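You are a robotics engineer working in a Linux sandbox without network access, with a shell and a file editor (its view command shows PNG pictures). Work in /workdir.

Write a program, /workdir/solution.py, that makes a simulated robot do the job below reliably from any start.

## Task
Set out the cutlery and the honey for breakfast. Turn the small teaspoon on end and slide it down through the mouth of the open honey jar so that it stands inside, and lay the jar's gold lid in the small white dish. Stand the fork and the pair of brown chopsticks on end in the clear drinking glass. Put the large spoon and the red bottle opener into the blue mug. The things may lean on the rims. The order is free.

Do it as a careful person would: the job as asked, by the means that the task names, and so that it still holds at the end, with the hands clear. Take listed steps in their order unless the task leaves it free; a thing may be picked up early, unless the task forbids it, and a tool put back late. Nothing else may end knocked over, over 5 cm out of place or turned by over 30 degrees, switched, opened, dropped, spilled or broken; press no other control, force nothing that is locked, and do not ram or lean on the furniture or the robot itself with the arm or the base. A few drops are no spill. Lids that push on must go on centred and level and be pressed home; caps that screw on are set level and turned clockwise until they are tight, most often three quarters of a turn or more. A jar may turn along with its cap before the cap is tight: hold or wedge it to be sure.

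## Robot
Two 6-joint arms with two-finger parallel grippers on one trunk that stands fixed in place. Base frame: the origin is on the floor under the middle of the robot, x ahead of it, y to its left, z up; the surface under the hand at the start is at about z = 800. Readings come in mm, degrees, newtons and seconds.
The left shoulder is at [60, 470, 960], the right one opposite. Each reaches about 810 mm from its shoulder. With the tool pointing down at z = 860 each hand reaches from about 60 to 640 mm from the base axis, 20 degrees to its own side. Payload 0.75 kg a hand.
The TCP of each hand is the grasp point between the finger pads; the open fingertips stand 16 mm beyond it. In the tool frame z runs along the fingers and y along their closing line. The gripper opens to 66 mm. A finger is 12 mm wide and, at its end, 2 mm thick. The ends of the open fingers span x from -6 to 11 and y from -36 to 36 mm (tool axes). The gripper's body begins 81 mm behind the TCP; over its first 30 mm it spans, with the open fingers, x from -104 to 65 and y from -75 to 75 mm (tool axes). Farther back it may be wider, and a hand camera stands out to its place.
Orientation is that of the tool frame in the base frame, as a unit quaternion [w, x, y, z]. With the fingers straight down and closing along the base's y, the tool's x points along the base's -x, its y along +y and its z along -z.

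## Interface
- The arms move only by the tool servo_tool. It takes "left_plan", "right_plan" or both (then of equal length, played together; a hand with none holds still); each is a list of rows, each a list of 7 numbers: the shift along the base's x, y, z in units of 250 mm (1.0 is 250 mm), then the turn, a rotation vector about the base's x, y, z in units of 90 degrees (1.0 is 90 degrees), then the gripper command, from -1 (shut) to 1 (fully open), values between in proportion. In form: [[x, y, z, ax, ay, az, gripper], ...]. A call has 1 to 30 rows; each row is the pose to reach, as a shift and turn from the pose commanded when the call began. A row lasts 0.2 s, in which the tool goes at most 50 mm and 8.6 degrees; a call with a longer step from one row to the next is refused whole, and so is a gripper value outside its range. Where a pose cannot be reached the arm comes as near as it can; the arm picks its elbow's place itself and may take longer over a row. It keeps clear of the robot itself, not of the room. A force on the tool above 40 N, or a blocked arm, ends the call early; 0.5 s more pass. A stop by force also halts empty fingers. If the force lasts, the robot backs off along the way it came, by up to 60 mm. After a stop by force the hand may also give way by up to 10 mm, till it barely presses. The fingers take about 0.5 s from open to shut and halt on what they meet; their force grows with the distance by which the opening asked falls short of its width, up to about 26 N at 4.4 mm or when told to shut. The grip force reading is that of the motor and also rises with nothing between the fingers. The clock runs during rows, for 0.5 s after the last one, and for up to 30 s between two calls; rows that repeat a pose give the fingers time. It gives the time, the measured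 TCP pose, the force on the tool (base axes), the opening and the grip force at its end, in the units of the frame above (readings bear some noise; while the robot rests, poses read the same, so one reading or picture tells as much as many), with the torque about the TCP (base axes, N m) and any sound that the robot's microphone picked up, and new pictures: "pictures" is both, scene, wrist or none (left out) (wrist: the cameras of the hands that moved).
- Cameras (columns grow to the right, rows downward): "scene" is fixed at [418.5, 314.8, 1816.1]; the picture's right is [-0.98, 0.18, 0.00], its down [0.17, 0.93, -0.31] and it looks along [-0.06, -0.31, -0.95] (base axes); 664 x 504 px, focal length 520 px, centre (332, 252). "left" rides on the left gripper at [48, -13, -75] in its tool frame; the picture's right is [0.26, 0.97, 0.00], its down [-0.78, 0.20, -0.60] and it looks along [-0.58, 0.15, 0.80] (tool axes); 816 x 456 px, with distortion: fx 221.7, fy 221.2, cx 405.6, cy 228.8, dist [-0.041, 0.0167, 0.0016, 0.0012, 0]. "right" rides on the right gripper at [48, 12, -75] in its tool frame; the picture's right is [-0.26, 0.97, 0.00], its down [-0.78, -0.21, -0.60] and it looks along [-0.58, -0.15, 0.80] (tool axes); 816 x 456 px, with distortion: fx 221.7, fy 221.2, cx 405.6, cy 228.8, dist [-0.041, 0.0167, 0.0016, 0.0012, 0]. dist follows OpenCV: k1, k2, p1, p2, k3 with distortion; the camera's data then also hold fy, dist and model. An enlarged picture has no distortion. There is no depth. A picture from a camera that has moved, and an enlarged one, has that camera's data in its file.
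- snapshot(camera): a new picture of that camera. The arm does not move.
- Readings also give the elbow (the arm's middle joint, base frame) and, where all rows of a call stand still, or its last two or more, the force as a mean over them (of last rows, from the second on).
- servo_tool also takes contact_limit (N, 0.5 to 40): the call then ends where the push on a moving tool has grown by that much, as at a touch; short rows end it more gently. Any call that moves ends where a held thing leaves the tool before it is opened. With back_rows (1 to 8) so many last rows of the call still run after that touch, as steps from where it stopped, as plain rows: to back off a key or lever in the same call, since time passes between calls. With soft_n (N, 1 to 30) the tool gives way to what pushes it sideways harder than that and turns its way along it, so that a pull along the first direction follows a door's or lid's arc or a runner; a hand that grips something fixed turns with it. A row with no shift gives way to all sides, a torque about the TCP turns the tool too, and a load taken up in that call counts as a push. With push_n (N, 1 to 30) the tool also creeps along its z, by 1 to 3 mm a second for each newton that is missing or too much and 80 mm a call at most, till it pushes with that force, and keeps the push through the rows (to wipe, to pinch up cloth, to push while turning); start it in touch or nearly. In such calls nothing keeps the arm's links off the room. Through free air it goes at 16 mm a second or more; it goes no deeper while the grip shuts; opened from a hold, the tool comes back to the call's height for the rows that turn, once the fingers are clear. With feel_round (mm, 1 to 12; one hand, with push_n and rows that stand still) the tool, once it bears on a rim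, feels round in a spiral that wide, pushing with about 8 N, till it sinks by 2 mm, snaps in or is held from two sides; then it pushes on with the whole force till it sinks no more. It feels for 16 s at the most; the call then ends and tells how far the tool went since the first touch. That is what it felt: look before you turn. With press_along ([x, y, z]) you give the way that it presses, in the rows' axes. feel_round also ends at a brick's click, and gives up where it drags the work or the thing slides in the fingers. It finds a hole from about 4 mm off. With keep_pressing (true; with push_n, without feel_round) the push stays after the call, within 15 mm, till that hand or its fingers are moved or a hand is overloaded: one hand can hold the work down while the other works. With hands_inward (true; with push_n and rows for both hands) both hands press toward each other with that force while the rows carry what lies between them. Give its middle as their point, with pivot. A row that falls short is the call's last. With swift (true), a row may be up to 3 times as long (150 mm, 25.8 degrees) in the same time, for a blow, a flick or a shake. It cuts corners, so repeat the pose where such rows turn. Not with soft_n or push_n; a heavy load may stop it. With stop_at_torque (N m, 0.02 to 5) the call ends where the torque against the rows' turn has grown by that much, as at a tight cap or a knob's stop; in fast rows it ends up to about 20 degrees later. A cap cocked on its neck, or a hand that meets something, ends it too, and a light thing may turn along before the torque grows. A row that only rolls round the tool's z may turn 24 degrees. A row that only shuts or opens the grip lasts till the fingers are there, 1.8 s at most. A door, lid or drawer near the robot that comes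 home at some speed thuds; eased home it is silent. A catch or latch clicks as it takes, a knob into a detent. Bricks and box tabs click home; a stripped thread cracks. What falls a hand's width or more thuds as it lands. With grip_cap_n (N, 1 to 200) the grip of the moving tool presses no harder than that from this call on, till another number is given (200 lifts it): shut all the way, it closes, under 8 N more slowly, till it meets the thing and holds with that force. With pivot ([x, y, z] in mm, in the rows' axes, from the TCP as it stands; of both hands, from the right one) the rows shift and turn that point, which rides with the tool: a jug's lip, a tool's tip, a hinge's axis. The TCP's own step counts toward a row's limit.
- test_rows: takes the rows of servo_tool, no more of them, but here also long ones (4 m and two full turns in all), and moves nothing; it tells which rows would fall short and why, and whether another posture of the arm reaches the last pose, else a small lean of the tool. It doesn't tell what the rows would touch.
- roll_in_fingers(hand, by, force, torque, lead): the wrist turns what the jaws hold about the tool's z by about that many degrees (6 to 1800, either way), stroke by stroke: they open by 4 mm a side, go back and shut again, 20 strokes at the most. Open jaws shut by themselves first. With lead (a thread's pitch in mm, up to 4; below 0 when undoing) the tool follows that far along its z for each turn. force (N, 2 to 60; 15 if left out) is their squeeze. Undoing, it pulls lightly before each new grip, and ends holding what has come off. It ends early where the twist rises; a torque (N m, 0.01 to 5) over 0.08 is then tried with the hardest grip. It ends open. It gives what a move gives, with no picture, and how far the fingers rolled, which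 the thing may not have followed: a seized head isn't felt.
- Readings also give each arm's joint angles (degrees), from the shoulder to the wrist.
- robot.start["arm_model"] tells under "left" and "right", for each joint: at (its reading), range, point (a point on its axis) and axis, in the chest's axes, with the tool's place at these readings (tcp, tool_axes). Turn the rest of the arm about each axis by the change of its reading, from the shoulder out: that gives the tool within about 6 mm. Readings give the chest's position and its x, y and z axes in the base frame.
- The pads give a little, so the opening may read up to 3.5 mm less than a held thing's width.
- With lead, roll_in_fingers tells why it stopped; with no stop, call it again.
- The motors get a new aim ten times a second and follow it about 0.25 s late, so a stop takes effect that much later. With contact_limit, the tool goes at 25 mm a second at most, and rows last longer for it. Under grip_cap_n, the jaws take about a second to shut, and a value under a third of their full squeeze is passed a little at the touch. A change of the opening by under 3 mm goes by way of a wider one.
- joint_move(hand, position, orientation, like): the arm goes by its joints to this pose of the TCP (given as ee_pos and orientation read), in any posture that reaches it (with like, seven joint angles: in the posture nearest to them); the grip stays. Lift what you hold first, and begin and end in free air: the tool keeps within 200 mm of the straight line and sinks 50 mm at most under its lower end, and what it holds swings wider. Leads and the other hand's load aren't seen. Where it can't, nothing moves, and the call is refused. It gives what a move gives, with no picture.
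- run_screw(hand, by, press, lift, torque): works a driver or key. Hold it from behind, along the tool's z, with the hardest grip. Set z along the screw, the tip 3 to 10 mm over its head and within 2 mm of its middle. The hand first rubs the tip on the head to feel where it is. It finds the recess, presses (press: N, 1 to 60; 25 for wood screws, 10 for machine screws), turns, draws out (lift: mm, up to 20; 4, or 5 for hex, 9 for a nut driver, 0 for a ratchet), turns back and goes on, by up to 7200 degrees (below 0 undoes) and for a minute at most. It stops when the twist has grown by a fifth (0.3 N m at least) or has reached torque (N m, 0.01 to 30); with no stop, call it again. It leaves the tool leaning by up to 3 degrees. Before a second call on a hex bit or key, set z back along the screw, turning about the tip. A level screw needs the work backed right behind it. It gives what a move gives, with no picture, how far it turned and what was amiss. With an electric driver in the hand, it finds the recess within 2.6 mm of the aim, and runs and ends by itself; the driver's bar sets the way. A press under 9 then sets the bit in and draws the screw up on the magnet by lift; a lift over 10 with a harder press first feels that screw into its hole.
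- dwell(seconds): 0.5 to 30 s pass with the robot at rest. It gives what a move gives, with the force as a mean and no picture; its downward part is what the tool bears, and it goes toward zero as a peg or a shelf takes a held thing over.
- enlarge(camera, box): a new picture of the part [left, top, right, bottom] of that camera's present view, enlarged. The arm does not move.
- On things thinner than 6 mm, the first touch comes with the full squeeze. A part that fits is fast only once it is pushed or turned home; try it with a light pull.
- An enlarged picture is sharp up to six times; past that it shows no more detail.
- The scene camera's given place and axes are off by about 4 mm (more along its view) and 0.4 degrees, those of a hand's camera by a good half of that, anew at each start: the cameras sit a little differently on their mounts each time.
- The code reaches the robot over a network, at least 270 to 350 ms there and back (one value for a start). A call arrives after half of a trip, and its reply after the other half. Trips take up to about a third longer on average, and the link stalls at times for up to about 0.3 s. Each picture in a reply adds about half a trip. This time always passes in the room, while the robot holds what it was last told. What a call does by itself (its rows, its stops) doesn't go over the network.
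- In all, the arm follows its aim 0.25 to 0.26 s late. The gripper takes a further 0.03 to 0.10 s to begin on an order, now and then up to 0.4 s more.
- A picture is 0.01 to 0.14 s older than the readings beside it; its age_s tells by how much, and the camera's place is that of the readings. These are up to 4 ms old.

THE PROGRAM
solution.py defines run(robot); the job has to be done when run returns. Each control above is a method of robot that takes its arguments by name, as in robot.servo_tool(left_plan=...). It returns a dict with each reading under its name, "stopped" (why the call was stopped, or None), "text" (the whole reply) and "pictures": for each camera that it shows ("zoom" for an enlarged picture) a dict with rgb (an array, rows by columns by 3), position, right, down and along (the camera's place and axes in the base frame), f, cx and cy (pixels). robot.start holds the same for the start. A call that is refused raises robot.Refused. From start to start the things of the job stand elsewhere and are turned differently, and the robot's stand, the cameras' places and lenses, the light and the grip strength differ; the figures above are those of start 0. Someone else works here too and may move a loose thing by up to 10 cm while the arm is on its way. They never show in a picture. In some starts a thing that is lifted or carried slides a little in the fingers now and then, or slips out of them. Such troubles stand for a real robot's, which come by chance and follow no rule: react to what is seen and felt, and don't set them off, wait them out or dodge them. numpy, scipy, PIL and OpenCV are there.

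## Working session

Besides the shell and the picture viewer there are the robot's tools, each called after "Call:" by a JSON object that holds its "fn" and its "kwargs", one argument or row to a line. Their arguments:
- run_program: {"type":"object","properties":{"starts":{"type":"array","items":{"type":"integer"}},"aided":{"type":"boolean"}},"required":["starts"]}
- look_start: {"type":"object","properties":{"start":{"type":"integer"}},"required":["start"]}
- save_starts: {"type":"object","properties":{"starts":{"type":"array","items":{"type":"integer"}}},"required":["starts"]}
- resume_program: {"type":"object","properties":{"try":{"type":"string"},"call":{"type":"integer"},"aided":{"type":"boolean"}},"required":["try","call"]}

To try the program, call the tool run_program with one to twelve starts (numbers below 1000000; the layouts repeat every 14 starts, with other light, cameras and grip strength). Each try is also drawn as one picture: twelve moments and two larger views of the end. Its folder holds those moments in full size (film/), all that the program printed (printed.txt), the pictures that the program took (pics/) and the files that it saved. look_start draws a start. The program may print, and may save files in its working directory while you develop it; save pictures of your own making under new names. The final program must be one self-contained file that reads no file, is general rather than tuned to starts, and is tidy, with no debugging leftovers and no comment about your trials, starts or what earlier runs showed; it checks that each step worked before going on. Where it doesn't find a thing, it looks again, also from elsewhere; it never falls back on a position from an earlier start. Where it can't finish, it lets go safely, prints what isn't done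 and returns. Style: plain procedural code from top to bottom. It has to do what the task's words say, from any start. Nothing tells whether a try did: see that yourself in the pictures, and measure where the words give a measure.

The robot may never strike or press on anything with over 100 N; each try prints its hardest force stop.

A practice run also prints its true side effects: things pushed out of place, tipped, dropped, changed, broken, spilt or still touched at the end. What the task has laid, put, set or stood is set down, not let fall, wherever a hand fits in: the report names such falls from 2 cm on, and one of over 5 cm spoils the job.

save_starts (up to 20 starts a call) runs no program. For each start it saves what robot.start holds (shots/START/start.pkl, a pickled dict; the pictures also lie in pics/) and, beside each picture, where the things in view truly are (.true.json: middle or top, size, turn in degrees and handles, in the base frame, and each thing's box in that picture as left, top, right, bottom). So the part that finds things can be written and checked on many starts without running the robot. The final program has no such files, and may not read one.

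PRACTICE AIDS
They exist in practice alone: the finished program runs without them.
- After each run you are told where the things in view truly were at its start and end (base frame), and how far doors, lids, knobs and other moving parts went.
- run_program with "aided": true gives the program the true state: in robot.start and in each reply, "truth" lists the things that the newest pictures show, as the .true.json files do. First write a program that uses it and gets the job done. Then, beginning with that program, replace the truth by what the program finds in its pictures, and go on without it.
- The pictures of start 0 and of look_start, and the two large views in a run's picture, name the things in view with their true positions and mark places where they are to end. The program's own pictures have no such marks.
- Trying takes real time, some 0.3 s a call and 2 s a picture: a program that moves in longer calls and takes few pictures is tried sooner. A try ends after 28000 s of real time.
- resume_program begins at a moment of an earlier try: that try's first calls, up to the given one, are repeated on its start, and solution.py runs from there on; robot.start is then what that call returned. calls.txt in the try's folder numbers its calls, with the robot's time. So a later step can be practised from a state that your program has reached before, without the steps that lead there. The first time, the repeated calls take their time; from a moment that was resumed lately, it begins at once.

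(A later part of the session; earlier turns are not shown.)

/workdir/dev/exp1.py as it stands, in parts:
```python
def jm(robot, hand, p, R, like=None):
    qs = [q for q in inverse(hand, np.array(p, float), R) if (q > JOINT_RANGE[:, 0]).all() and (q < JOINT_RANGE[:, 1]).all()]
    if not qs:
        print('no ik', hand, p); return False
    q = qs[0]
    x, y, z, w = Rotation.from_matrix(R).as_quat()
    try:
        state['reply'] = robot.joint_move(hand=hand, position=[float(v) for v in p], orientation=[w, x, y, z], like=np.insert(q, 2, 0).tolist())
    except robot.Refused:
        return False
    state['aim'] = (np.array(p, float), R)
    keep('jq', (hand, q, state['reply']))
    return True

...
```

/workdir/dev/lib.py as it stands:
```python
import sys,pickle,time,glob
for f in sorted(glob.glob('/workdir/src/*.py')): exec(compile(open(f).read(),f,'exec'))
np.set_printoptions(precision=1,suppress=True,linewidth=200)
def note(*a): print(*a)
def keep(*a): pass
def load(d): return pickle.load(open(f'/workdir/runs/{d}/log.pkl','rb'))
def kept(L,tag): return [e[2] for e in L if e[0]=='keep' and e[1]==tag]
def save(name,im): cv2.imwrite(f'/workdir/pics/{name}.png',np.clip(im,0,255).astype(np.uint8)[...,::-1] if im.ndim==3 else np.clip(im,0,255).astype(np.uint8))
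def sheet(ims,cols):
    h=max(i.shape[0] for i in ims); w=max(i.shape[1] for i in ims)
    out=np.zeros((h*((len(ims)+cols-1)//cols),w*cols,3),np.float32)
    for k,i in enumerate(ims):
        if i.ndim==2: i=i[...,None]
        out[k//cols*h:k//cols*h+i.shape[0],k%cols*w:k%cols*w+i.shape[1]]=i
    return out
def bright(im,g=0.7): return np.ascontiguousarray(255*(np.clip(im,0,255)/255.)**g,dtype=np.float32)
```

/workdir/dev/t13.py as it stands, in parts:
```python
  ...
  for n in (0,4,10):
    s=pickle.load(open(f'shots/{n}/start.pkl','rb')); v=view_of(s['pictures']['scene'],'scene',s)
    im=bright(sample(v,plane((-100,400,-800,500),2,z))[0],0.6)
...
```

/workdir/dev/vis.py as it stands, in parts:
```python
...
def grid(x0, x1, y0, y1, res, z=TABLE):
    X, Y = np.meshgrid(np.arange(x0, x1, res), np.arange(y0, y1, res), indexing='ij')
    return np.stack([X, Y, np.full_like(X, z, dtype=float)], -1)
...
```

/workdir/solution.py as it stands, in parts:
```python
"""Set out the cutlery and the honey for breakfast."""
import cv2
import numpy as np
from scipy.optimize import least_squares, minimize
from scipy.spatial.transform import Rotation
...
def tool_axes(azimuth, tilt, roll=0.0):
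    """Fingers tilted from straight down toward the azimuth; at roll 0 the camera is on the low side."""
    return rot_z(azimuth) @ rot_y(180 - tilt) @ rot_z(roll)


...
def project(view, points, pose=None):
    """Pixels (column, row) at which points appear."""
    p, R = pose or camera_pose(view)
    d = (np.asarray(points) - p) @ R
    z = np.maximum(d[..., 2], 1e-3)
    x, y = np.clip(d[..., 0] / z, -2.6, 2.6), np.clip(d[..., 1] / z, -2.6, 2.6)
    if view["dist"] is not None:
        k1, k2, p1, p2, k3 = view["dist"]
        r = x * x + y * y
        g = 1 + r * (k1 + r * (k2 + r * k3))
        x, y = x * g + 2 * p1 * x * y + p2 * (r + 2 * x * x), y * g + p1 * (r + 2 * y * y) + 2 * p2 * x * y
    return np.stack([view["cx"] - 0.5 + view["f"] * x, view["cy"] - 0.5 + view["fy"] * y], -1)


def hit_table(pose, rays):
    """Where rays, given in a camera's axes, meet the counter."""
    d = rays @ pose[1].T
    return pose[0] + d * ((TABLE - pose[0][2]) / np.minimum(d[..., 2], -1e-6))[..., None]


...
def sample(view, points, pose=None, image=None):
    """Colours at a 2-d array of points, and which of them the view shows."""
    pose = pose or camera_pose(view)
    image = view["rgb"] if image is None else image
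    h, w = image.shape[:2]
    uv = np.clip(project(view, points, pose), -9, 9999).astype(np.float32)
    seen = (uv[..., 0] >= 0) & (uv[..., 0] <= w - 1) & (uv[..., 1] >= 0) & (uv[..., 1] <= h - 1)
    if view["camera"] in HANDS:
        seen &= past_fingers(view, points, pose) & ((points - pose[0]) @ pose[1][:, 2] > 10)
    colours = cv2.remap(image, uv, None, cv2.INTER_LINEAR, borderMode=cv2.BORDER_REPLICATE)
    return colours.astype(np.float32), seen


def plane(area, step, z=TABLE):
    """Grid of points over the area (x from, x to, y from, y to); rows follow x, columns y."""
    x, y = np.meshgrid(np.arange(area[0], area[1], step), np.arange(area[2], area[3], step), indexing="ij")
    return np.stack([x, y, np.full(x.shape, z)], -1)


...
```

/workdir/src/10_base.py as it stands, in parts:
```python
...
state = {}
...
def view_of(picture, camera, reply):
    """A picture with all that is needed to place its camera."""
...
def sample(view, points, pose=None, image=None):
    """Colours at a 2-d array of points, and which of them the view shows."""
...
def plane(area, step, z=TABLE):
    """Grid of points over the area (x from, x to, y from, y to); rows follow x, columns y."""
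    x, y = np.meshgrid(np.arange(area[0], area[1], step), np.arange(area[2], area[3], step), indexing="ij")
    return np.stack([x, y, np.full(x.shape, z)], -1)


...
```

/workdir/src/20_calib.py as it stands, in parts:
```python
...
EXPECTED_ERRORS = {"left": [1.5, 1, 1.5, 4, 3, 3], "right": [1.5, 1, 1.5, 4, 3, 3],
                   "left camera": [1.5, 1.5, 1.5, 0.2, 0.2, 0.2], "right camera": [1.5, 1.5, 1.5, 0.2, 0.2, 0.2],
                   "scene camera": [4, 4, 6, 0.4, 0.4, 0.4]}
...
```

View /workdir/start0/pics/000_scene.png

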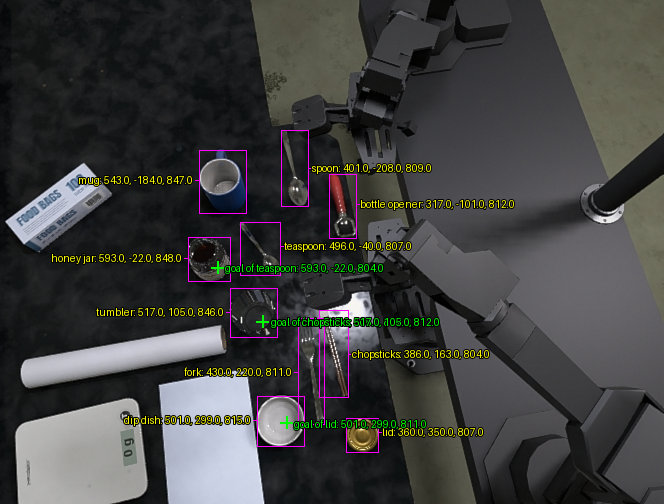

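```bash
cd /workdir; cat dev/t10.py; cat runs/004_start0/printed.txt | head -80; cat shots/0/pics/*scene*.true.json | head -60; ls pics | head -80
```

```text
exec(open('/workdir/dev/lib.py').read())
L=load('004_start0'); state['errors']=kept(L,'errors')[0]
np.set_printoptions(precision=2)
def grav(h,q):
    def U(q):
        p,R=forward(h,q); s=SIDE[h]; B=rot_z(s*q[0]); e=UPPER_ARM*(B@rot_y(q[1]+ELBOW_BEND))[:,2]; F=(B@rot_y(q[1]+q[2]))[:,2]
        return 9.81e-3*(0.9*(p+R@[-20,0,-110])[2]+0.85*(e+170*F)[2]+0.8*0.65*e[2])
    return np.array([-(U(q+e*0.01)-U(q))/np.radians(0.01) for e in np.eye(6)])
rows=[];prev={}
for e in L:
    if e[0]=='keep' and e[1] in('sq','jq'):
        h,q,r=e[2]; m=joints_of(r,h)
        if h in prev and abs(m[4])>15 and r['t']<230 and not 177<r['t']<226: rows.append((h,e[1],m-prev[h],m-q,grav(h,m)))
        prev[h]=m
for j in range(6):
  for kind in ('jq','sq'):
    R=[r for r in rows if abs(r[2][j])>0.8 and r[1]==kind]
    A=np.array([[1,r[4][j],-np.sign(r[2][j])] for r in R]); b=np.array([r[3][j] for r in R])
    x=np.linalg.lstsq(A,b,rcond=1e-3)[0]
    print(j,kind,len(R),x,'rms',(A@x-b).std().round(2),'g range',A[:,1].min().round(1),A[:,1].max().round(1))
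for r in rows:
    if r[1]=='jq': print(r[0][0],np.sign(r[2][1]),r[4][1].round(1),r[3][1].round(1),'|',np.sign(r[2][2]),r[4][2].round(1),r[3][2].round(1),end=' ;; ')
print()
# after the contact stops
S=[e for e in L if e[0]=='servo_tool'][-12:]
aim=[e[2] for e in L if e[0]=='keep' and e[1]=='jq'][-1]
for hyp in (1,2):
    p,R=forward('right',aim[1]); last=aim[2]
    for e in S:
        r=e[2]; d=np.array(e[1]['right_plan'][-1][:3])*250
        if r['stopped']:
            p=p.copy(); p[2]=r['right_ee_pos'][2] if hyp==1 else p[2]+r['right_ee_pos'][2]-last['right_ee_pos'][2]
        else: p=p+d
        q=inverse('right',p,R)[0]
        print(hyp,d[2].round(),'stop' if r['stopped'] else '',(joints_of(r,'right')-q)[[1,2,4]].round(1),end=';')
        last=r
    print()
no ik left [450, 50.0, 1020]
no ik right [450, -50.0, 1020]
{'left': 5, 'right': 5} [101, 140, 164, 62, 110, 181, 161, 226, 172, 158] {'left': array([ 0.9, -0.4,  0.6, -1.5, -0.4,  0.5]), 'right': array([ 1. ,  0.1,  0.1, -3.8,  1.4,  2.7]), 'left camera': array([-0.1,  1.4, -3.4,  0. ,  0. ,  0. ]), 'right camera': array([ 2.3,  0. ,  0.4,  0.1, -0.1, -0.1]), 'scene camera': array([ 1.4,  0.3,  3.4, -0.1,  0.6, -0.1])}
side [ 281.2 -219.1  953.7]
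side [ 386.8 -204.3  961.2]
side [265.3 237.9 942.9]
side [410.8 251.4 995.9]
before [ 435.  -119.7  828.1] [14.7, 12.8, 1.0]
   [177 t=233] stopped servo_tool stopped in row 5 (right hand): the force on the tool changed by as much as was asked; the commanded pose now lies on the row's line, as far along as the tool got
2 235.3 stopped in row 5 (right hand): the force on the tool changed by as much as was asked; the commanded pose now lies on the row's line, as far along as the tool got [ 435.1 -119.7  822. ] [-17.0, -14.7, -1.6] tips [np.float64(806.6), np.float64(803.3), np.float64(812.8), np.float64(809.4)]
t: 235.3
left_ee_pos: [269.5, 479.8, 1056.6]
left_orientation: [0.08, 0.258, 0.963, -0.024]
left_wrist_force: [0.2, -0.2, 0.0]
left_wrist_torque: [-0.01, 0.02, -0.01]
left_opening: 66.0
left_finger_force: 0.1
left_joint angles: [-8.6, -33.6, 0.0, 121.5, 6.2, 84.8, -38.8]
left_elbow: [-56.1, 453.6, 1
  still [ 435.2 -119.5  822.1] [-14.7, -12.9, -1.4]
  up50 [ 435.7 -119.5  867.1] [-14.3, -12.6, -4.1]
before [ 435.7 -118.9  839.3] [15.8, 13.8, 2.0]
   [182 t=240] stopped servo_tool stopped in row 4 (right hand): the force on the tool changed by as much as was asked; the commanded pose now lies on the row's line, as far along as the tool got
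4 241.3 stopped in row 4 (right hand): the force on the tool changed by as much as was asked; the commanded pose now lies on the row's line, as far along as the tool got [ 435.4 -119.   832.5] [-15.2, -13.8, -1.8] tips [np.float64(817.2), np.float64(813.9), np.float64(823.4), np.float64(820.1)]
t: 241.3
left_ee_pos: [269.5, 479.8, 1056.6]
left_orientation: [0.08, 0.258, 0.963, -0.024]
left_wrist_force: [0.9, 1.1, 0.1]
left_wrist_torque: [0.01, 0.02, 0.03]
left_opening: 66.0
left_finger_force: 0.1
left_joint angles: [-8.6, -33.6, 0.0, 121.5, 6.2, 84.8, -38.8]
left_elbow: [-56.1, 453.6, 1241
  still [ 435.5 -118.9  832.8] [-7.0, -5.9, -1.9]
  up50 [ 437.4 -117.6  889.4] [-24.0, -20.3, -1.8]
before [ 437.3 -117.1  834.1] [12.1, 10.4, 2.6]
   [187 t=246] stopped servo_tool stopped in row 6 (right hand): the force on the tool changed by as much as was asked; the commanded pose now lies on the row's line, as far along as the tool got
8 248.0 stopped in row 6 (right hand): the force on the tool changed by as much as was asked; the commanded pose now lies on the row's line, as far along as the tool got [ 434.9 -118.9  818.3] [-19.8, -16.7, -1.1] tips [np.float64(803.0), np.float64(799.6), np.float64(809.2), np.float64(805.8)]
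t: 248.0
left_ee_pos: [269.5, 479.8, 1056.7]
left_orientation: [0.08, 0.258, 0.963, -0.024]
left_wrist_force: [0.3, 0.2, -0.3]
left_wrist_torque: [0.0, 0.02, -0.01]
left_opening: 66.0
left_finger_force: 0.0
left_joint angles: [-8.6, -33.6, 0.0, 121.5, 6.2, 84.8, -38.8]
left_elbow: [-56.1, 453.6, 124
  still [ 435.  -118.7  818. ] [23.6, 21.4, 4.1]
  up50 [ 433.6 -120.4  853.1] [-3.7, -4.2, -6.9]
{"time_s": 0.0, "things": [{"name": "teaspoon", "centre": [496.0, -40.0, 807.0], "size": [140.0, 29.0, 14.0], "yaw": 115.0, "tilt": 0, "foot_top_z": [800.0, 814.0], "handles": [[504.0, -58.0, 807.0]], "box": [240, 222, 280, 275]}, {"name": "honey jar", "top": [593.0, -22.0, 804.0], "size": [48.0, 48.0], "yaw": 171.0}, {"name": "fork", "centre": [430.0, 220.0, 811.0], "size": [195.0, 25.0, 22.0], "yaw": -90.0, "tilt": 0, "foot_top_z": [800.0, 822.0], "handles": [[430.0, 247.0, 807.0]], "box": [298, 318, 324, 424]}, {"name": "tumbler", "top": [517.0, 105.0, 812.0], "size": [49.0, 49.0], "yaw": -27.0}, {"name": "chopsticks", "centre": [386.0, 163.0, 804.0], "size": [230.0, 17.0, 8.0], "yaw": 95.0, "tilt": 0, "foot_top_z": [800.0, 809.0], "box": [319, 310, 348, 397]}, {"name": "bottle opener", "centre": [317.0, -101.0, 812.0], "size": [140.0, 41.0, 23.0], "yaw": 92.0, "tilt": 0, "foot_top_z": [800.0, 823.0], "handles": [[318.0, -132.0, 811.0]], "box": [329, 174, 356, 238]}, {"name": "spoon", "centre": [401.0, -208.0, 809.0], "size": [189.0, 39.0, 18.0], "yaw": 93.0, "tilt": 0, "foot_top_z": [800.0, 818.0], "handles": [[402.0, -234.0, 808.0]], "box": [281, 130, 308, 206]}, {"name": "lid", "centre": [360.0, 350.0, 807.0], "size": [60.0, 59.0, 14.0], "yaw": -90.0, "tilt": 0, "foot_top_z": [800.0, 814.0], "box": [346, 418, 378, 452]}, {"name": "dip dish", "centre": [501.0, 299.0, 815.0],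 "size": [85.0, 83.0, 30.0], "yaw": 94.0, "tilt": 0, "foot_top_z": [800.0, 830.0], "box": [257, 396, 304, 446]}, {"name": "mug", "centre": [543.0, -184.0, 847.0], "size": [116.0, 78.0, 95.0], "yaw": -94.0, "tilt": 0, "foot_top_z": [800.0, 895.0], "handles": [[539.0, -237.0, 855.0]], "box": [199, 150, 246, 213]}, {"name": "tumbler", "centre": [517.0, 105.0, 846.0], "size": [80.0, 78.0, 92.0], "yaw": -27.0, "tilt": 0, "foot_top_z": [800.0, 892.0], "box": [230, 288, 277, 337]}, {"name": "honey jar", "centre": [593.0, -22.0, 848.0], "size": [70.0, 70.0, 96.0], "yaw": 171.0, "tilt": 0, "foot_top_z": [800.0, 896.0], "box": [188, 237, 230, 281]}]}T1.png
T3.png
T6.png
a.png
b.png
m0.png
m1.png
m2.png
```

```bash
cd /workdir; export OMP_NUM_THREADS=1; cat > dev/t14.py <<'E'
exec(open('/workdir/dev/lib.py').read())
state['errors']={k:np.zeros(6) for k in EXPECTED_ERRORS}
ims=[]
for k in range(14):
    s=pickle.load(open(f'shots/{k}/start.pkl','rb'))
    v=view_of(s['pictures']['scene'],'scene',s)
    P=plane((150,1050,-700,700),3)
    im,seen=sample(v,P); im=bright(im*seen[...,None],0.6)[::-1,::-1].copy()
    for x in (300,500,700,900): cv2.line(im,(0,int((1050-x)/3)),(12,int((1050-x)/3)),(255,255,0),1)
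    cv2.line(im,(0,int((1050-700)/3)),(466,int((1050-700)/3)),(255,255,0),1)
    cv2.putText(im,str(k),(15,20),0,0.7,(255,0,0),2)
    ims.append(im)
save('a',sheet(ims,4))
E
python3 dev/t14.py
```

```text
(no output)
```

View /workdir/pics/a.png

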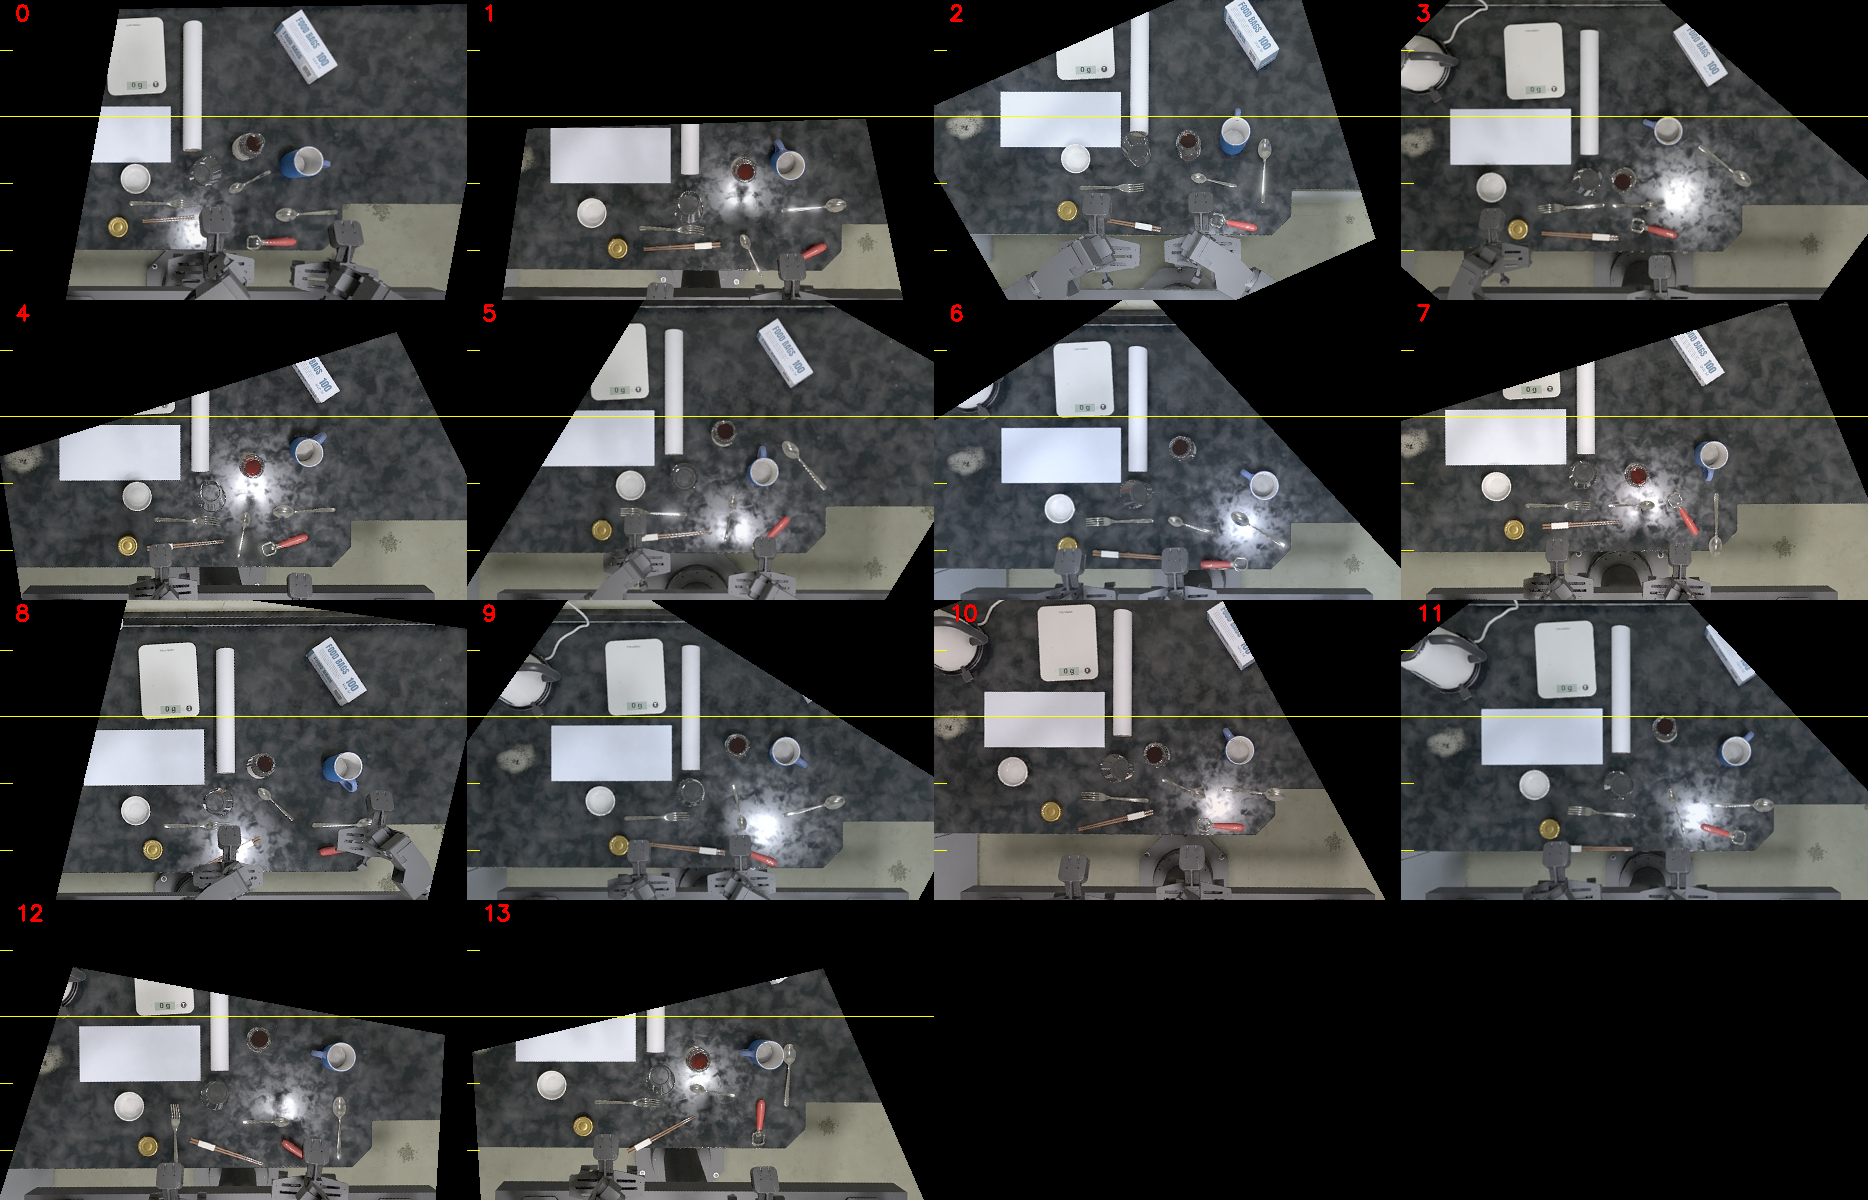

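```bash
cd /workdir; mkdir -p old; cp -r src old/src_v1; cat > src/10_base.py <<'E'
"""Set out the cutlery and the honey for breakfast.

Lengths are in mm and angles in degrees. A pose is a 4 x 4 matrix; most helpers also take stacks of them.
"""
import cv2
import numpy as np
from numpy.linalg import inv, norm
from scipy.spatial.transform import Rotation

TABLE = 800.0
UP = np.array([0.0, 0.0, 1.0])
HANDS = ("left", "right")
OTHER = {"left": "right", "right": "left"}
SIDE = {"left": -1.0, "right": 1.0}

# What the program has learnt so far: the last readings, the calibration, the things' poses.
state = {}
random = np.random.default_rng(0)


# ---------------------------------------------------------------- geometry

def unit(v):
    return np.asarray(v, float) / (norm(v, axis=-1, keepdims=True) + 1e-9)


def heading(degrees):
    a = np.radians(degrees)
    return np.stack([np.cos(a), np.sin(a), 0 * a], -1)


def bearing(v):
    return np.degrees(np.arctan2(v[..., 1], v[..., 0]))


def angle_between(a, b):
    return np.degrees(np.arccos(np.clip(np.sum(unit(a) * unit(b), -1), -1, 1)))


def shift(vector):
    pose = np.tile(np.eye(4), np.shape(vector)[:-1] + (1, 1))
    pose[..., :3, 3] = vector
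    return pose


def turn(vector):
    """The pose that turns by a rotation vector."""
    pose = shift(np.zeros(np.shape(vector)))
    pose[..., :3, :3] = Rotation.from_rotvec(np.radians(vector).reshape(-1, 3)).as_matrix().reshape(pose.shape[:-2] + (3, 3))
    return pose


def spin(axis, degrees):
    """The pose that turns about the x, y or z axis."""
    i, j = {"x": (1, 2), "y": (2, 0), "z": (0, 1)}[axis]
    a = np.radians(degrees)
    pose = np.tile(np.eye(4), np.shape(a) + (1, 1))
    pose[..., i, i] = pose[..., j, j] = np.cos(a)
    pose[..., j, i], pose[..., i, j] = np.sin(a), -np.sin(a)
    return pose


def nudge(x):
    """The pose made of a shift and a rotation vector, six numbers in all."""
    return shift(x[..., :3]) @ turn(x[..., 3:])


def place(pose):
    return pose[..., :3, 3]


def axes(pose):
    return pose[..., :3, :3]


def carried(pose, points):
    """Points that are given in the pose's frame, in the frame around it."""
    return np.asarray(points, float) @ np.swapaxes(axes(pose), -1, -2) + place(pose)[..., None, :]


def turn_between(a, b):
    """Rotation vector that takes the axes of pose a to those of pose b."""
    return Rotation.from_matrix(axes(b) @ np.swapaxes(axes(a), -1, -2)).as_rotvec(degrees=True)


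def options(**values):
    """All combinations of the values, as one array under each name."""
    return dict(zip(values, (grid.ravel() for grid in np.meshgrid(*values.values(), indexing="ij"))))


def search(score, spread, stages, first=1500, count=400):
    """Differential evolution round zero; score(guesses, stage) rates rows of numbers. Gives the best and its score."""
    guesses = np.vstack([0 * spread, random.normal(size=(first, len(spread))) * spread])
    for stage in stages:
        scores = score(guesses, stage)
        best = guesses[np.argsort(-scores)[:count // 10]]
        a, b, c = best[random.integers(len(best), size=(3, count))]
        guesses = np.vstack([best, a + 0.8 * random.random((count, 1)) * (b - c)
                             + 0.04 * spread * random.random((count, 1)) * random.normal(size=a.shape)])
    return best[0], scores.max()


# ---------------------------------------------------------------- arms

SHOULDER = {"left": np.array([60.0, 470.0, 960.0]), "right": np.array([60.0, -470.0, 960.0])}
UPPER_ARM, FOREARM, HAND_LENGTH, ELBOW_BEND = 305.9, 300.0, 200.0, 11.25
FULL_OPENING = 66.0


def tool_pose(position, azimuth, tilt, roll=0.0):
    """Fingers tilted from straight down toward the azimuth; at roll 0 the camera is on the low side."""
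    return shift(position) @ spin("z", azimuth) @ spin("y", 180 - np.asarray(tilt)) @ spin("z", roll)


def links(hand, q):
    """The elbow's place, the wrist's place and the tool's pose at these joint angles."""
    s = SIDE[hand]
    base = spin("z", s * q[..., 0])
    fore = base @ spin("y", q[..., 1] + q[..., 2])
    tool = fore @ spin("z", s * q[..., 3]) @ spin("y", q[..., 4]) @ spin("z", s * q[..., 5])
    elbow = SHOULDER[hand] + UPPER_ARM * (base @ spin("y", q[..., 1] + ELBOW_BEND))[..., :3, 2]
    wrist = elbow + FOREARM * fore[..., :3, 2]
    tool[..., :3, 3] = wrist + HAND_LENGTH * tool[..., :3, 2]
    return elbow, wrist, tool


def forward(hand, q):
    return links(hand, q)[2]


def inverse(hand, tool):
    """Joint angles for a pose of the tool; where it is too far, the elbow comes out straight."""
    s = SIDE[hand]
    w = place(tool) - HAND_LENGTH * tool[..., :3, 2] - SHOULDER[hand]
    bend = np.arccos(np.clip((np.sum(w * w, -1) - UPPER_ARM ** 2 - FOREARM ** 2) / (2 * UPPER_ARM * FOREARM), -1, 1))
    lean = np.degrees(np.arctan2(norm(w[..., :2], axis=-1), w[..., 2])
                      - np.arctan2(FOREARM * np.sin(bend), UPPER_ARM + FOREARM * np.cos(bend)))
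    M = spin("y", -lean - np.degrees(bend)) @ spin("z", -bearing(w)) @ tool
    return np.stack([s * bearing(w), lean - ELBOW_BEND, np.degrees(bend) + ELBOW_BEND, s * bearing(M[..., :3, 2]),
                     np.degrees(np.arccos(np.clip(M[..., 2, 2], -1, 1))), s * bearing(M[..., 2, :2] * [-1, 1])], -1)


def read_pose(hand):
    w, x, y, z = state["reply"][hand + "_orientation"]
    return shift(state["reply"][hand + "_ee_pos"]) @ turn(Rotation.from_quat([x, y, z, w]).as_rotvec(degrees=True))


def joints(hand):
    """The true joint angles."""
    return inverse(hand, read_pose(hand)) + state["errors"][hand]


def hand_pose(hand):
    """The true pose of the tool."""
    return forward(hand, joints(hand))


def opening(hand):
    return state["reply"][hand + "_opening"]


# ---------------------------------------------------------------- cameras

def view_of(picture, camera):
    """A picture with all that is needed to place its camera, whose axes are right, down and along."""
    view = {key: picture[key] for key in ("rgb", "f", "cx", "cy")}
    mount = shift(picture["position"])
    mount[:3, :3] = np.array([picture["right"], picture["down"], picture["along"]]).T
    view.update(camera=camera, fy=picture.get("fy", picture["f"]), dist=picture.get("dist"), mount=mount)
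    if camera in HANDS:
        view.update(mount=inv(read_pose(camera)) @ mount, joints=inverse(camera, read_pose(camera)), opening=opening(camera))
    return view


def camera_pose(view, errors=None):
    """The true pose of a view's camera."""
    errors, camera = errors or state["errors"], view["camera"]
    mount = view["mount"] @ nudge(errors[camera + " camera"])
    return forward(camera, view["joints"] + errors[camera]) @ mount if camera in HANDS else mount


def project(view, points, eye=None):
    """Pixels (column, row) at which points appear."""
    eye = camera_pose(view) if eye is None else eye
    d = (np.asarray(points) - place(eye)) @ axes(eye)
    z = np.maximum(d[..., 2], 1e-3)
    x, y = np.clip(d[..., 0] / z, -2.6, 2.6), np.clip(d[..., 1] / z, -2.6, 2.6)
    if view["dist"] is not None:
        k1, k2, p1, p2, k3 = view["dist"]
        r = x * x + y * y
        g = 1 + r * (k1 + r * (k2 + r * k3))
        x, y = x * g + 2 * p1 * x * y + p2 * (r + 2 * x * x), y * g + p1 * (r + 2 * y * y) + 2 * p2 * x * y
    return np.stack([view["cx"] - 0.5 + view["f"] * x, view["cy"] - 0.5 + view["fy"] * y], -1)


def hit_table(eye, rays):
    """Where rays, given in a camera's axes, meet the counter."""
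    d = rays @ axes(eye).T
    return place(eye) + d * ((TABLE - place(eye)[2]) / np.minimum(d[..., 2], -1e-6))[..., None]


def shows(view, points, eye=None):
    """Which points lie in the view and are not hidden by the fingers of the camera's own hand."""
    eye = camera_pose(view) if eye is None else eye
    uv = project(view, points, eye)
    seen = np.all((uv >= 0) & (uv <= np.array(view["rgb"].shape[1::-1]) - 1), -1)
    if view["camera"] in HANDS:
        lens, d = place(view["mount"]), (points - place(eye)) @ axes(eye) @ axes(view["mount"]).T
        t = (12 - lens[0]) / np.minimum(d[..., 0], -1e-6)
        y, z = np.abs(lens[1] + t * d[..., 1]) - view["opening"] / 2, lens[2] + t * d[..., 2]
        seen &= ((z > 22 - 0.45 * np.maximum(y, 0)) | ((y < -8) & (z > -45))) & (d @ view["mount"][:3, 2] > 10)
    return seen


def pick(image, uv):
    """An image's values at a 2-d array of pixels."""
    return cv2.remap(image, np.clip(uv, -9, 9999).astype(np.float32), None, cv2.INTER_LINEAR, borderMode=cv2.BORDER_REPLICATE)


def sample(view, points, eye=None):
    """Colours at a 2-d array of points, and which of them the view shows."""
    return pick(view["rgb"], project(view, points, eye)).astype(np.float32), shows(view, points, eye)


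def plane(area, step, z=TABLE):
    """Grid of points over the area (x from, x to, y from, y to); rows follow x, columns y."""
    x, y = np.meshgrid(np.arange(area[0], area[1], step), np.arange(area[2], area[3], step), indexing="ij")
    return np.stack([x, y, np.full(x.shape, z)], -1)


def mosaic(views, points):
    """One picture of the points from several views of the same camera, and which of them it shows."""
    total, weight = np.zeros(points.shape, np.float32), np.zeros(points.shape[:2], np.float32)
    for view in views:
        colours, seen = sample(view, points)
        w = np.minimum(cv2.distanceTransform(seen.astype(np.uint8), cv2.DIST_L1, 3), 20) * (view["f"] / 1000) ** 4
        total += colours * w[..., None]
        weight += w
    return total / np.maximum(weight, 1e-9)[..., None], weight > 0


def snapshot(robot, camera):
    view = view_of(robot.snapshot(camera=camera)["pictures"][camera], camera)
    state["lenses"][camera] = view
    return view


def close_up(robot, camera, points):
    """Enlarged picture round the points."""
    whole = dict(state["lenses"][camera])
    if camera in HANDS:
        whole["joints"] = inverse(camera, read_pose(camera))
    size = np.array(whole["rgb"].shape[1::-1])
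    uv = np.clip(project(whole, points).reshape(-1, 2), 0, size)
    low, high = uv.min(0), uv.max(0)
    half = np.clip(np.max((high - low) / size), 1 / 6, 1) * size / 2
    middle = np.clip((low + high) / 2, half, size - half)
    box = [int(round(v)) for v in np.r_[middle - half, middle + half]]
    return view_of(robot.enlarge(camera=camera, box=box)["pictures"]["zoom"], camera)
E
cat > src/20_calib.py <<'E'
# ---------------------------------------------------------------- calibration
# The pattern of the counter, as the scene camera maps it, is found again in the hand cameras' pictures.
# That gives the joints' offsets and the errors of all three camera mounts.

MAP_AREA, MAP_STEP, PATCH = (200, 790, -520, 540), 1.5, 14
EXPECTED_ERRORS = {"left": [1.5, 1, 1.5, 4, 3, 3], "right": [1.5, 1, 1.5, 4, 3, 3],
                   "left camera": [1.5, 1.5, 1.5, 0.2, 0.2, 0.2], "right camera": [1.5, 1.5, 1.5, 0.2, 0.2, 0.2],
                   "scene camera": [4, 4, 6, 0.4, 0.4, 0.4]}


def pattern(colours, seen):
    """The counter's pattern at an even contrast, and where the counter is bare."""
    smooth = cv2.GaussianBlur(colours, (0, 0), 0.8)
    grey = smooth.mean(-1)
    filled = np.where(seen, grey, np.median(grey[seen]) if seen.any() else 0)
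    ground = cv2.medianBlur(np.clip(filled, 0, 255).astype(np.uint8), 31).astype(np.float32)
    odd = (grey + 8 > 1.7 * (ground + 8)) | (grey > 110) | (np.ptp(smooth, axis=-1) > 10 + 0.25 * grey) | ~seen
    bare = (cv2.dilate(odd.astype(np.uint8), np.ones((5, 5), np.uint8)) == 0).astype(np.float32)

    def blur(a, sigma):
        return cv2.GaussianBlur(a * bare, (0, 0), sigma) / (cv2.GaussianBlur(bare, (0, 0), sigma) + 1e-4)

    fine = blur(np.log(colours.mean(-1) + 8), 1.3)
    detail = fine - blur(fine, 6)
    return np.tanh(0.7 * detail / (np.sqrt(blur(detail ** 2, 6)) + 0.015)) * bare, bare


def map_counter(views):
    points = plane(MAP_AREA, MAP_STEP)
    state["map"] = {"points": points, "pattern": pattern(*mosaic(views, points))[0],
                    "view": views[0], "eye": camera_pose(views[0])}


def correlate(view, eye, reach):
    """Patches of the view, put on the map by this camera pose, and how well each fits the map round there."""
    points = state["map"]["points"]
    colours, seen = sample(view, points, eye)
    mine, bare = pattern(colours, seen & (unit(place(eye) - points)[..., 2] > 0.35))
    known = cv2.copyMakeBorder(state["map"]["pattern"], reach, reach, reach, reach, cv2.BORDER_CONSTANT)
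    usable = cv2.blur(bare, (2 * PATCH + 1, 2 * PATCH + 1), borderType=cv2.BORDER_CONSTANT) > 0.65
    step = max(7, int(np.sqrt(usable.sum() / 250)))
    cells = [(i, j) for i in range(PATCH, usable.shape[0] - PATCH, step)
             for j in range(PATCH, usable.shape[1] - PATCH, step) if usable[i, j]]
    fits = [cv2.matchTemplate(known[i - PATCH:i + PATCH + 1 + 2 * reach, j - PATCH:j + PATCH + 1 + 2 * reach],
                              mine[i - PATCH:i + PATCH + 1, j - PATCH:j + PATCH + 1], cv2.TM_CCOEFF_NORMED)
            for i, j in cells]
    return np.array([points[cell] for cell in cells]), np.array(fits)


def rough_pose(view):
    """The camera pose, within a wide range, at which most patches fit the map."""
    reach, eye = 36, camera_pose(view)
    places, fits = correlate(view, eye, reach)
    if len(places) < 10:
        return eye
    rays = carried(inv(eye), places)
    slopes = np.array([hit_table(eye @ nudge(e / 2), rays) - hit_table(eye @ nudge(-e / 2), rays) for e in np.eye(6)])
    fits = np.array([cv2.dilate(np.maximum(fit, 0) ** 3, np.ones((3, 3))) for fit in fits])

    def score(guesses, _):
        cell = np.clip(np.rint(np.tensordot(guesses, slopes[..., :2], 1) / MAP_STEP).astype(int) + reach, 0, 2 * reach)
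        return fits[np.arange(len(fits)), cell[..., 0], cell[..., 1]].mean(-1)

    return eye @ nudge(search(score, np.array([8, 8, 8, 3.5, 3.5, 3.5]), range(12), 5000, 1000)[0])


def match_to_map(view, eye, reach):
    """Pairs of rays, from this view and from the scene camera, to the same spots of the counter."""
    mine, theirs, weights = [], [], []
    for spot, fit in zip(*correlate(view, eye, reach)):
        i, j = np.unravel_index(fit.argmax(), fit.shape)
        if fit[i, j] < 0.5 or not (0 < i < 2 * reach and 0 < j < 2 * reach):
            continue
        peak = [k - reach + 0.5 * (a - c) / (a + c - 2 * b - 1e-9)
                for k, (a, b, c) in ((i, fit[i - 1:i + 2, j]), (j, fit[i, j - 1:j + 2]))]
        mine.append(spot)
        theirs.append(spot + MAP_STEP * np.r_[peak, 0])
        weights.append(min(1, (fit[i, j] - 0.3) / 0.5) * min(1, 250 / norm(spot - place(eye))))
    return {"view": view, "weights": np.array(weights)[:, None], "mine": carried(inv(eye), np.reshape(mine, (-1, 3))),
            "theirs": carried(inv(state["map"]["eye"]), np.reshape(theirs, (-1, 3)))}


def mismatch(match, errors):
    return (hit_table(camera_pose(match["view"], errors), match["mine"])
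            - hit_table(camera_pose(state["map"]["view"], errors), match["theirs"]))[:, :2]


def fit_errors(softness):
    """Fit all errors to the matches; a match that is more than softness mm off counts little."""
    names = list(EXPECTED_ERRORS)
    scale = np.concatenate([EXPECTED_ERRORS[name] for name in names])
    x = np.concatenate([state["errors"][name] for name in names])
    weights = np.vstack([match["weights"] for match in state["matches"]])

    def misses(x):
        errors = dict(zip(names, x.reshape(-1, 6)))
        return np.vstack([mismatch(match, errors) for match in state["matches"]])

    for _ in range(2):
        r = misses(x)
        J = np.stack([(misses(x + 0.01 * e) - r) / 0.01 for e in np.eye(len(x))], -1)
        step = np.zeros(len(x))
        for _ in range(10):
            w = 0.5 * weights / (1 + np.sum((r + J @ step) ** 2, -1, keepdims=True) / softness ** 2)
            A = (J * w[..., None]).reshape(-1, len(x))
            step = -np.linalg.solve(A.T @ A + np.diag(scale ** -2.0), A.T @ (r * w).ravel() + x / scale ** 2)
        x = x + step
    state["errors"] = dict(zip(names, x.reshape(-1, 6)))


def agreeing(match):
    return int(np.sum(norm(mismatch(match, state["errors"]), axis=1) < 2))


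def calibrate(scene_views, views):
    """Fit the errors to the hand cameras' views; tells for each hand how many of its views agree with the fit."""
    map_counter(scene_views)
    state["matches"] = [match_to_map(view, rough_pose(view), 6) for view in views]
    for softness in (30, 8, 3):
        fit_errors(softness)
    for reach, softness in ((8, 2.5), (4, 1.5)):
        map_counter(scene_views)
        state["matches"] = [match_to_map(view, camera_pose(view), reach) for view in views]
        fit_errors(softness)
    return {hand: sum(agreeing(m) >= 30 for m in state["matches"] if m["view"]["camera"] == hand) for hand in HANDS}
E
cat >> dev/lib.py <<'E'
def views_in(L):
    """all pictures of a log as (call index, view); sets state['reply'] along the way"""
    out=[]; n=0; state['reply']=L[0][2]
    for e in L[1:]:
        if e[0]=='keep': continue
        n+=1
        if isinstance(e[2],str): continue
        if e[0] in('snapshot','enlarge'):
            cam=e[1]['camera']; out.append((n,view_of(list(e[2]['pictures'].values())[0],cam)))
        elif 'left_ee_pos' in e[2]: state['reply']=e[2]
    return out
def zero(): state['errors']={k:np.zeros(6) for k in EXPECTED_ERRORS}
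E
cat > dev/t15.py <<'E'
exec(open('/workdir/dev/lib.py').read())
L=load('004_start0'); zero()
V=views_in(L)
for i,(n,v) in enumerate(V): print(i,n,v['camera'],round(v['f']),end='; ')
t=time.time()
print(calibrate([v for n,v in V[1:9]],[v for n,v in V[9:19]]),time.time()-t,[agreeing(m) for m in state['matches']],state['errors'])
print(kept(L,'errors')[0])
pickle.dump(state['errors'],open('dev/err4.pkl','wb'))
for e in L:
    if e[0]=='servo_tool': print(e[1][[k for k in e[1] if 'plan' in k][0]][-1][6],e[2]['right_opening'],e[2]['right_finger_force'],end=' | ') if e[1].get('right_plan',[[1]*7])[-1][6]!=1 else 0
print([ (k,v) for k,v in [e for e in L if e[0]=='enlarge'][-1][2].items() if k!='pictures'])
E
OMP_NUM_THREADS=1 python3 dev/t15.py
```

```text
0 3 scene 520; 1 4 scene 2096; 2 5 scene 1827; 3 6 scene 1576; 4 7 scene 1343; 5 8 scene 2032; 6 9 scene 1770; 7 10 scene 1528; 8 11 scene 1293; 9 13 left 222; 10 15 left 222; 11 17 left 222; 12 19 left 222; 13 21 left 222; 14 24 right 222; 15 26 right 222; 16 28 right 222; 17 30 right 222; 18 32 right 222; 19 34 scene 3120; 20 35 scene 2279; 21 36 scene 2047; 22 37 scene 3120; 23 38 scene 3028; 24 39 scene 3110; 25 40 scene 3110; 26 41 scene 3120; 27 42 scene 3120; 28 43 scene 3120; 29 45 right 222; 30 46 right 740; 31 47 right 214; 32 50 right 222; 33 51 right 378; 34 52 right 636; 35 53 right 766; 36 56 left 222; 37 57 left 910; 38 58 left 640; 39 59 left 1256; 40 60 left 1291; 41 61 left 935; 42 64 left 222; 43 65 left 684; 44 66 left 359; 45 67 left 553; 46 72 left 222; 47 73 left 640; 48 74 right 222; 49 76 left 222; 50 77 left 640; 51 78 right 222; 52 81 left 222; 53 82 left 640; 54 83 right 222; 55 85 left 222; 56 86 left 636; 57 87 right 222; 58 178 right 222; 59 183 right 222; 60 188 right 222; {'left': 5, 'right':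 5} 19.23709273338318 [103, 141, 167, 64, 108, 180, 160, 225, 171, 159] {'left': array([ 0.9, -0.4,  0.6, -1.5, -0.4,  0.5]), 'right': array([ 1. ,  0.1,  0.1, -3.8,  1.4,  2.7]), 'left camera': array([-0.1,  1.4, -3.4,  0. ,  0. ,  0. ]), 'right camera': array([ 2.3,  0. ,  0.3,  0.1, -0.1, -0.1]), 'scene camera': array([ 1.4,  0.3,  3.4, -0.1,  0.6, -0.1])}
{'left': array([ 0.9, -0.4,  0.6, -1.5, -0.4,  0.5]), 'right': array([ 1. ,  0.1,  0.1, -3.8,  1.4,  2.7]), 'left camera': array([-0.1,  1.4, -3.4,  0. ,  0. ,  0. ]), 'right camera': array([ 2.3,  0. ,  0.4,  0.1, -0.1, -0.1]), 'scene camera': array([ 1.4,  0.3,  3.4, -0.1,  0.6, -0.1])}
-1.0 0.1 20.1 | -1.0 0.2 20.0 | 0.0 32.8 0.1 | 0.0 32.8 0.0 | 0.0 32.8 0.0 | 0.0 32.8 0.2 | 0.0 32.8 0.1 | 0.0 32.8 0.1 | 0.0 32.8 0.0 | 0.0 32.8 0.1 | 0.0 32.8 0.0 | 0.0 32.8 0.2 | 0.0 32.9 0.1 | 0.0 33.3 0.0 | [('stopped', None), ('text', '2.87 times; it has an f, cx and cy of its own'), ('2.87 times; it has an f, cx and cy of its own', ''), ('truth', [{'name': 'teaspoon', 'centre': [496.0, -40.0, 807.0], 'size': [140.0, 29.0, 14.0], 'yaw': 115.0, 'tilt': 0, 'foot_top_z': [800.0, 814.0], 'handles': [[504.0, -58.0, 807.0]]}, {'name': 'fork', 'centre': [430.0, 220.0, 811.0], 'size': [195.0, 25.0, 22.0], 'yaw': -90.0, 'tilt': 0, 'foot_top_z': [800.0, 822.0], 'handles': [[430.0, 247.0, 807.0]]}, {'name': 'tumbler', 'top': [517.0, 105.0, 812.0], 'size': [49.0, 49.0], 'yaw': -27.0}, {'name': 'chopsticks', 'centre': [386.0, 163.0, 804.0], 'size': [230.0, 17.0, 8.0], 'yaw': 95.0, 'tilt': 0, 'foot_top_z': [800.0, 809.0]}, {'name': 'bottle opener', 'centre': [317.0, -101.0, 812.0], 'size': [140.0, 41.0, 23.0], 'yaw': 92.0, 'tilt': 0, 'foot_top_z': [800.0, 823.0], 'handles': [[318.0, -132.0, 811.0]]}, {'name': 'mug', 'top': [544.0, -166.0,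 807.0], 'size': [51.0, 51.0], 'yaw': -94.0}, {'name': 'spoon', 'centre': [401.0, -208.0, 809.0], 'size': [189.0, 39.0, 18.0], 'yaw': 93.0, 'tilt': 0, 'foot_top_z': [800.0, 818.0], 'handles': [[402.0, -234.0, 808.0]]}, {'name': 'lid', 'centre': [360.0, 350.0, 807.0], 'size': [60.0, 59.0, 14.0], 'yaw': -90.0, 'tilt': 0, 'foot_top_z': [800.0, 814.0]}, {'name': 'dip dish', 'centre': [501.0, 299.0, 815.0], 'size': [85.0, 83.0, 30.0], 'yaw': 94.0, 'tilt': 0, 'foot_top_z': [800.0, 830.0]}, {'name': 'mug', 'centre': [543.0, -184.0, 847.0], 'size': [116.0, 78.0, 95.0], 'yaw': -94.0, 'tilt': 0, 'foot_top_z': [800.0, 895.0], 'handles': [[539.0, -237.0, 855.0]]}, {'name': 'honey jar', 'centre': [593.0, -22.0, 848.0], 'size': [70.0, 70.0, 96.0], 'yaw': 171.0, 'tilt': 0, 'foot_top_z': [800.0, 896.0]}, {'name': 'tumbler', 'centre': [517.0, 105.0, 846.0], 'size': [80.0, 78.0, 92.0], 'yaw': -27.0, 'tilt': 0, 'foot_top_z': [800.0, 892.0]}, {'name': 'large folded baking paper sheet', 'centre': [632.0, 375.0, 800.0], 'corners': [[718.0, 195.0, 800.0], [717.0, 555.0, 800.0], [552.0, 555.0, 800.0], [553.0, 195.0, 800.0]], 'top_z': 801.0}, {'name': 'carton flap', 'centre': [802.0, -240.0, 824.0], 'handles': [[802.0, -241.0, 806.0]], 'moves': 'turns', 'axis': [-0.55, 0.83, 0.0], 'pivot': [802.0, -240.0, 853.0], 'now': 0.0, 'shut_open': [0.0, 170.0]}])]
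```

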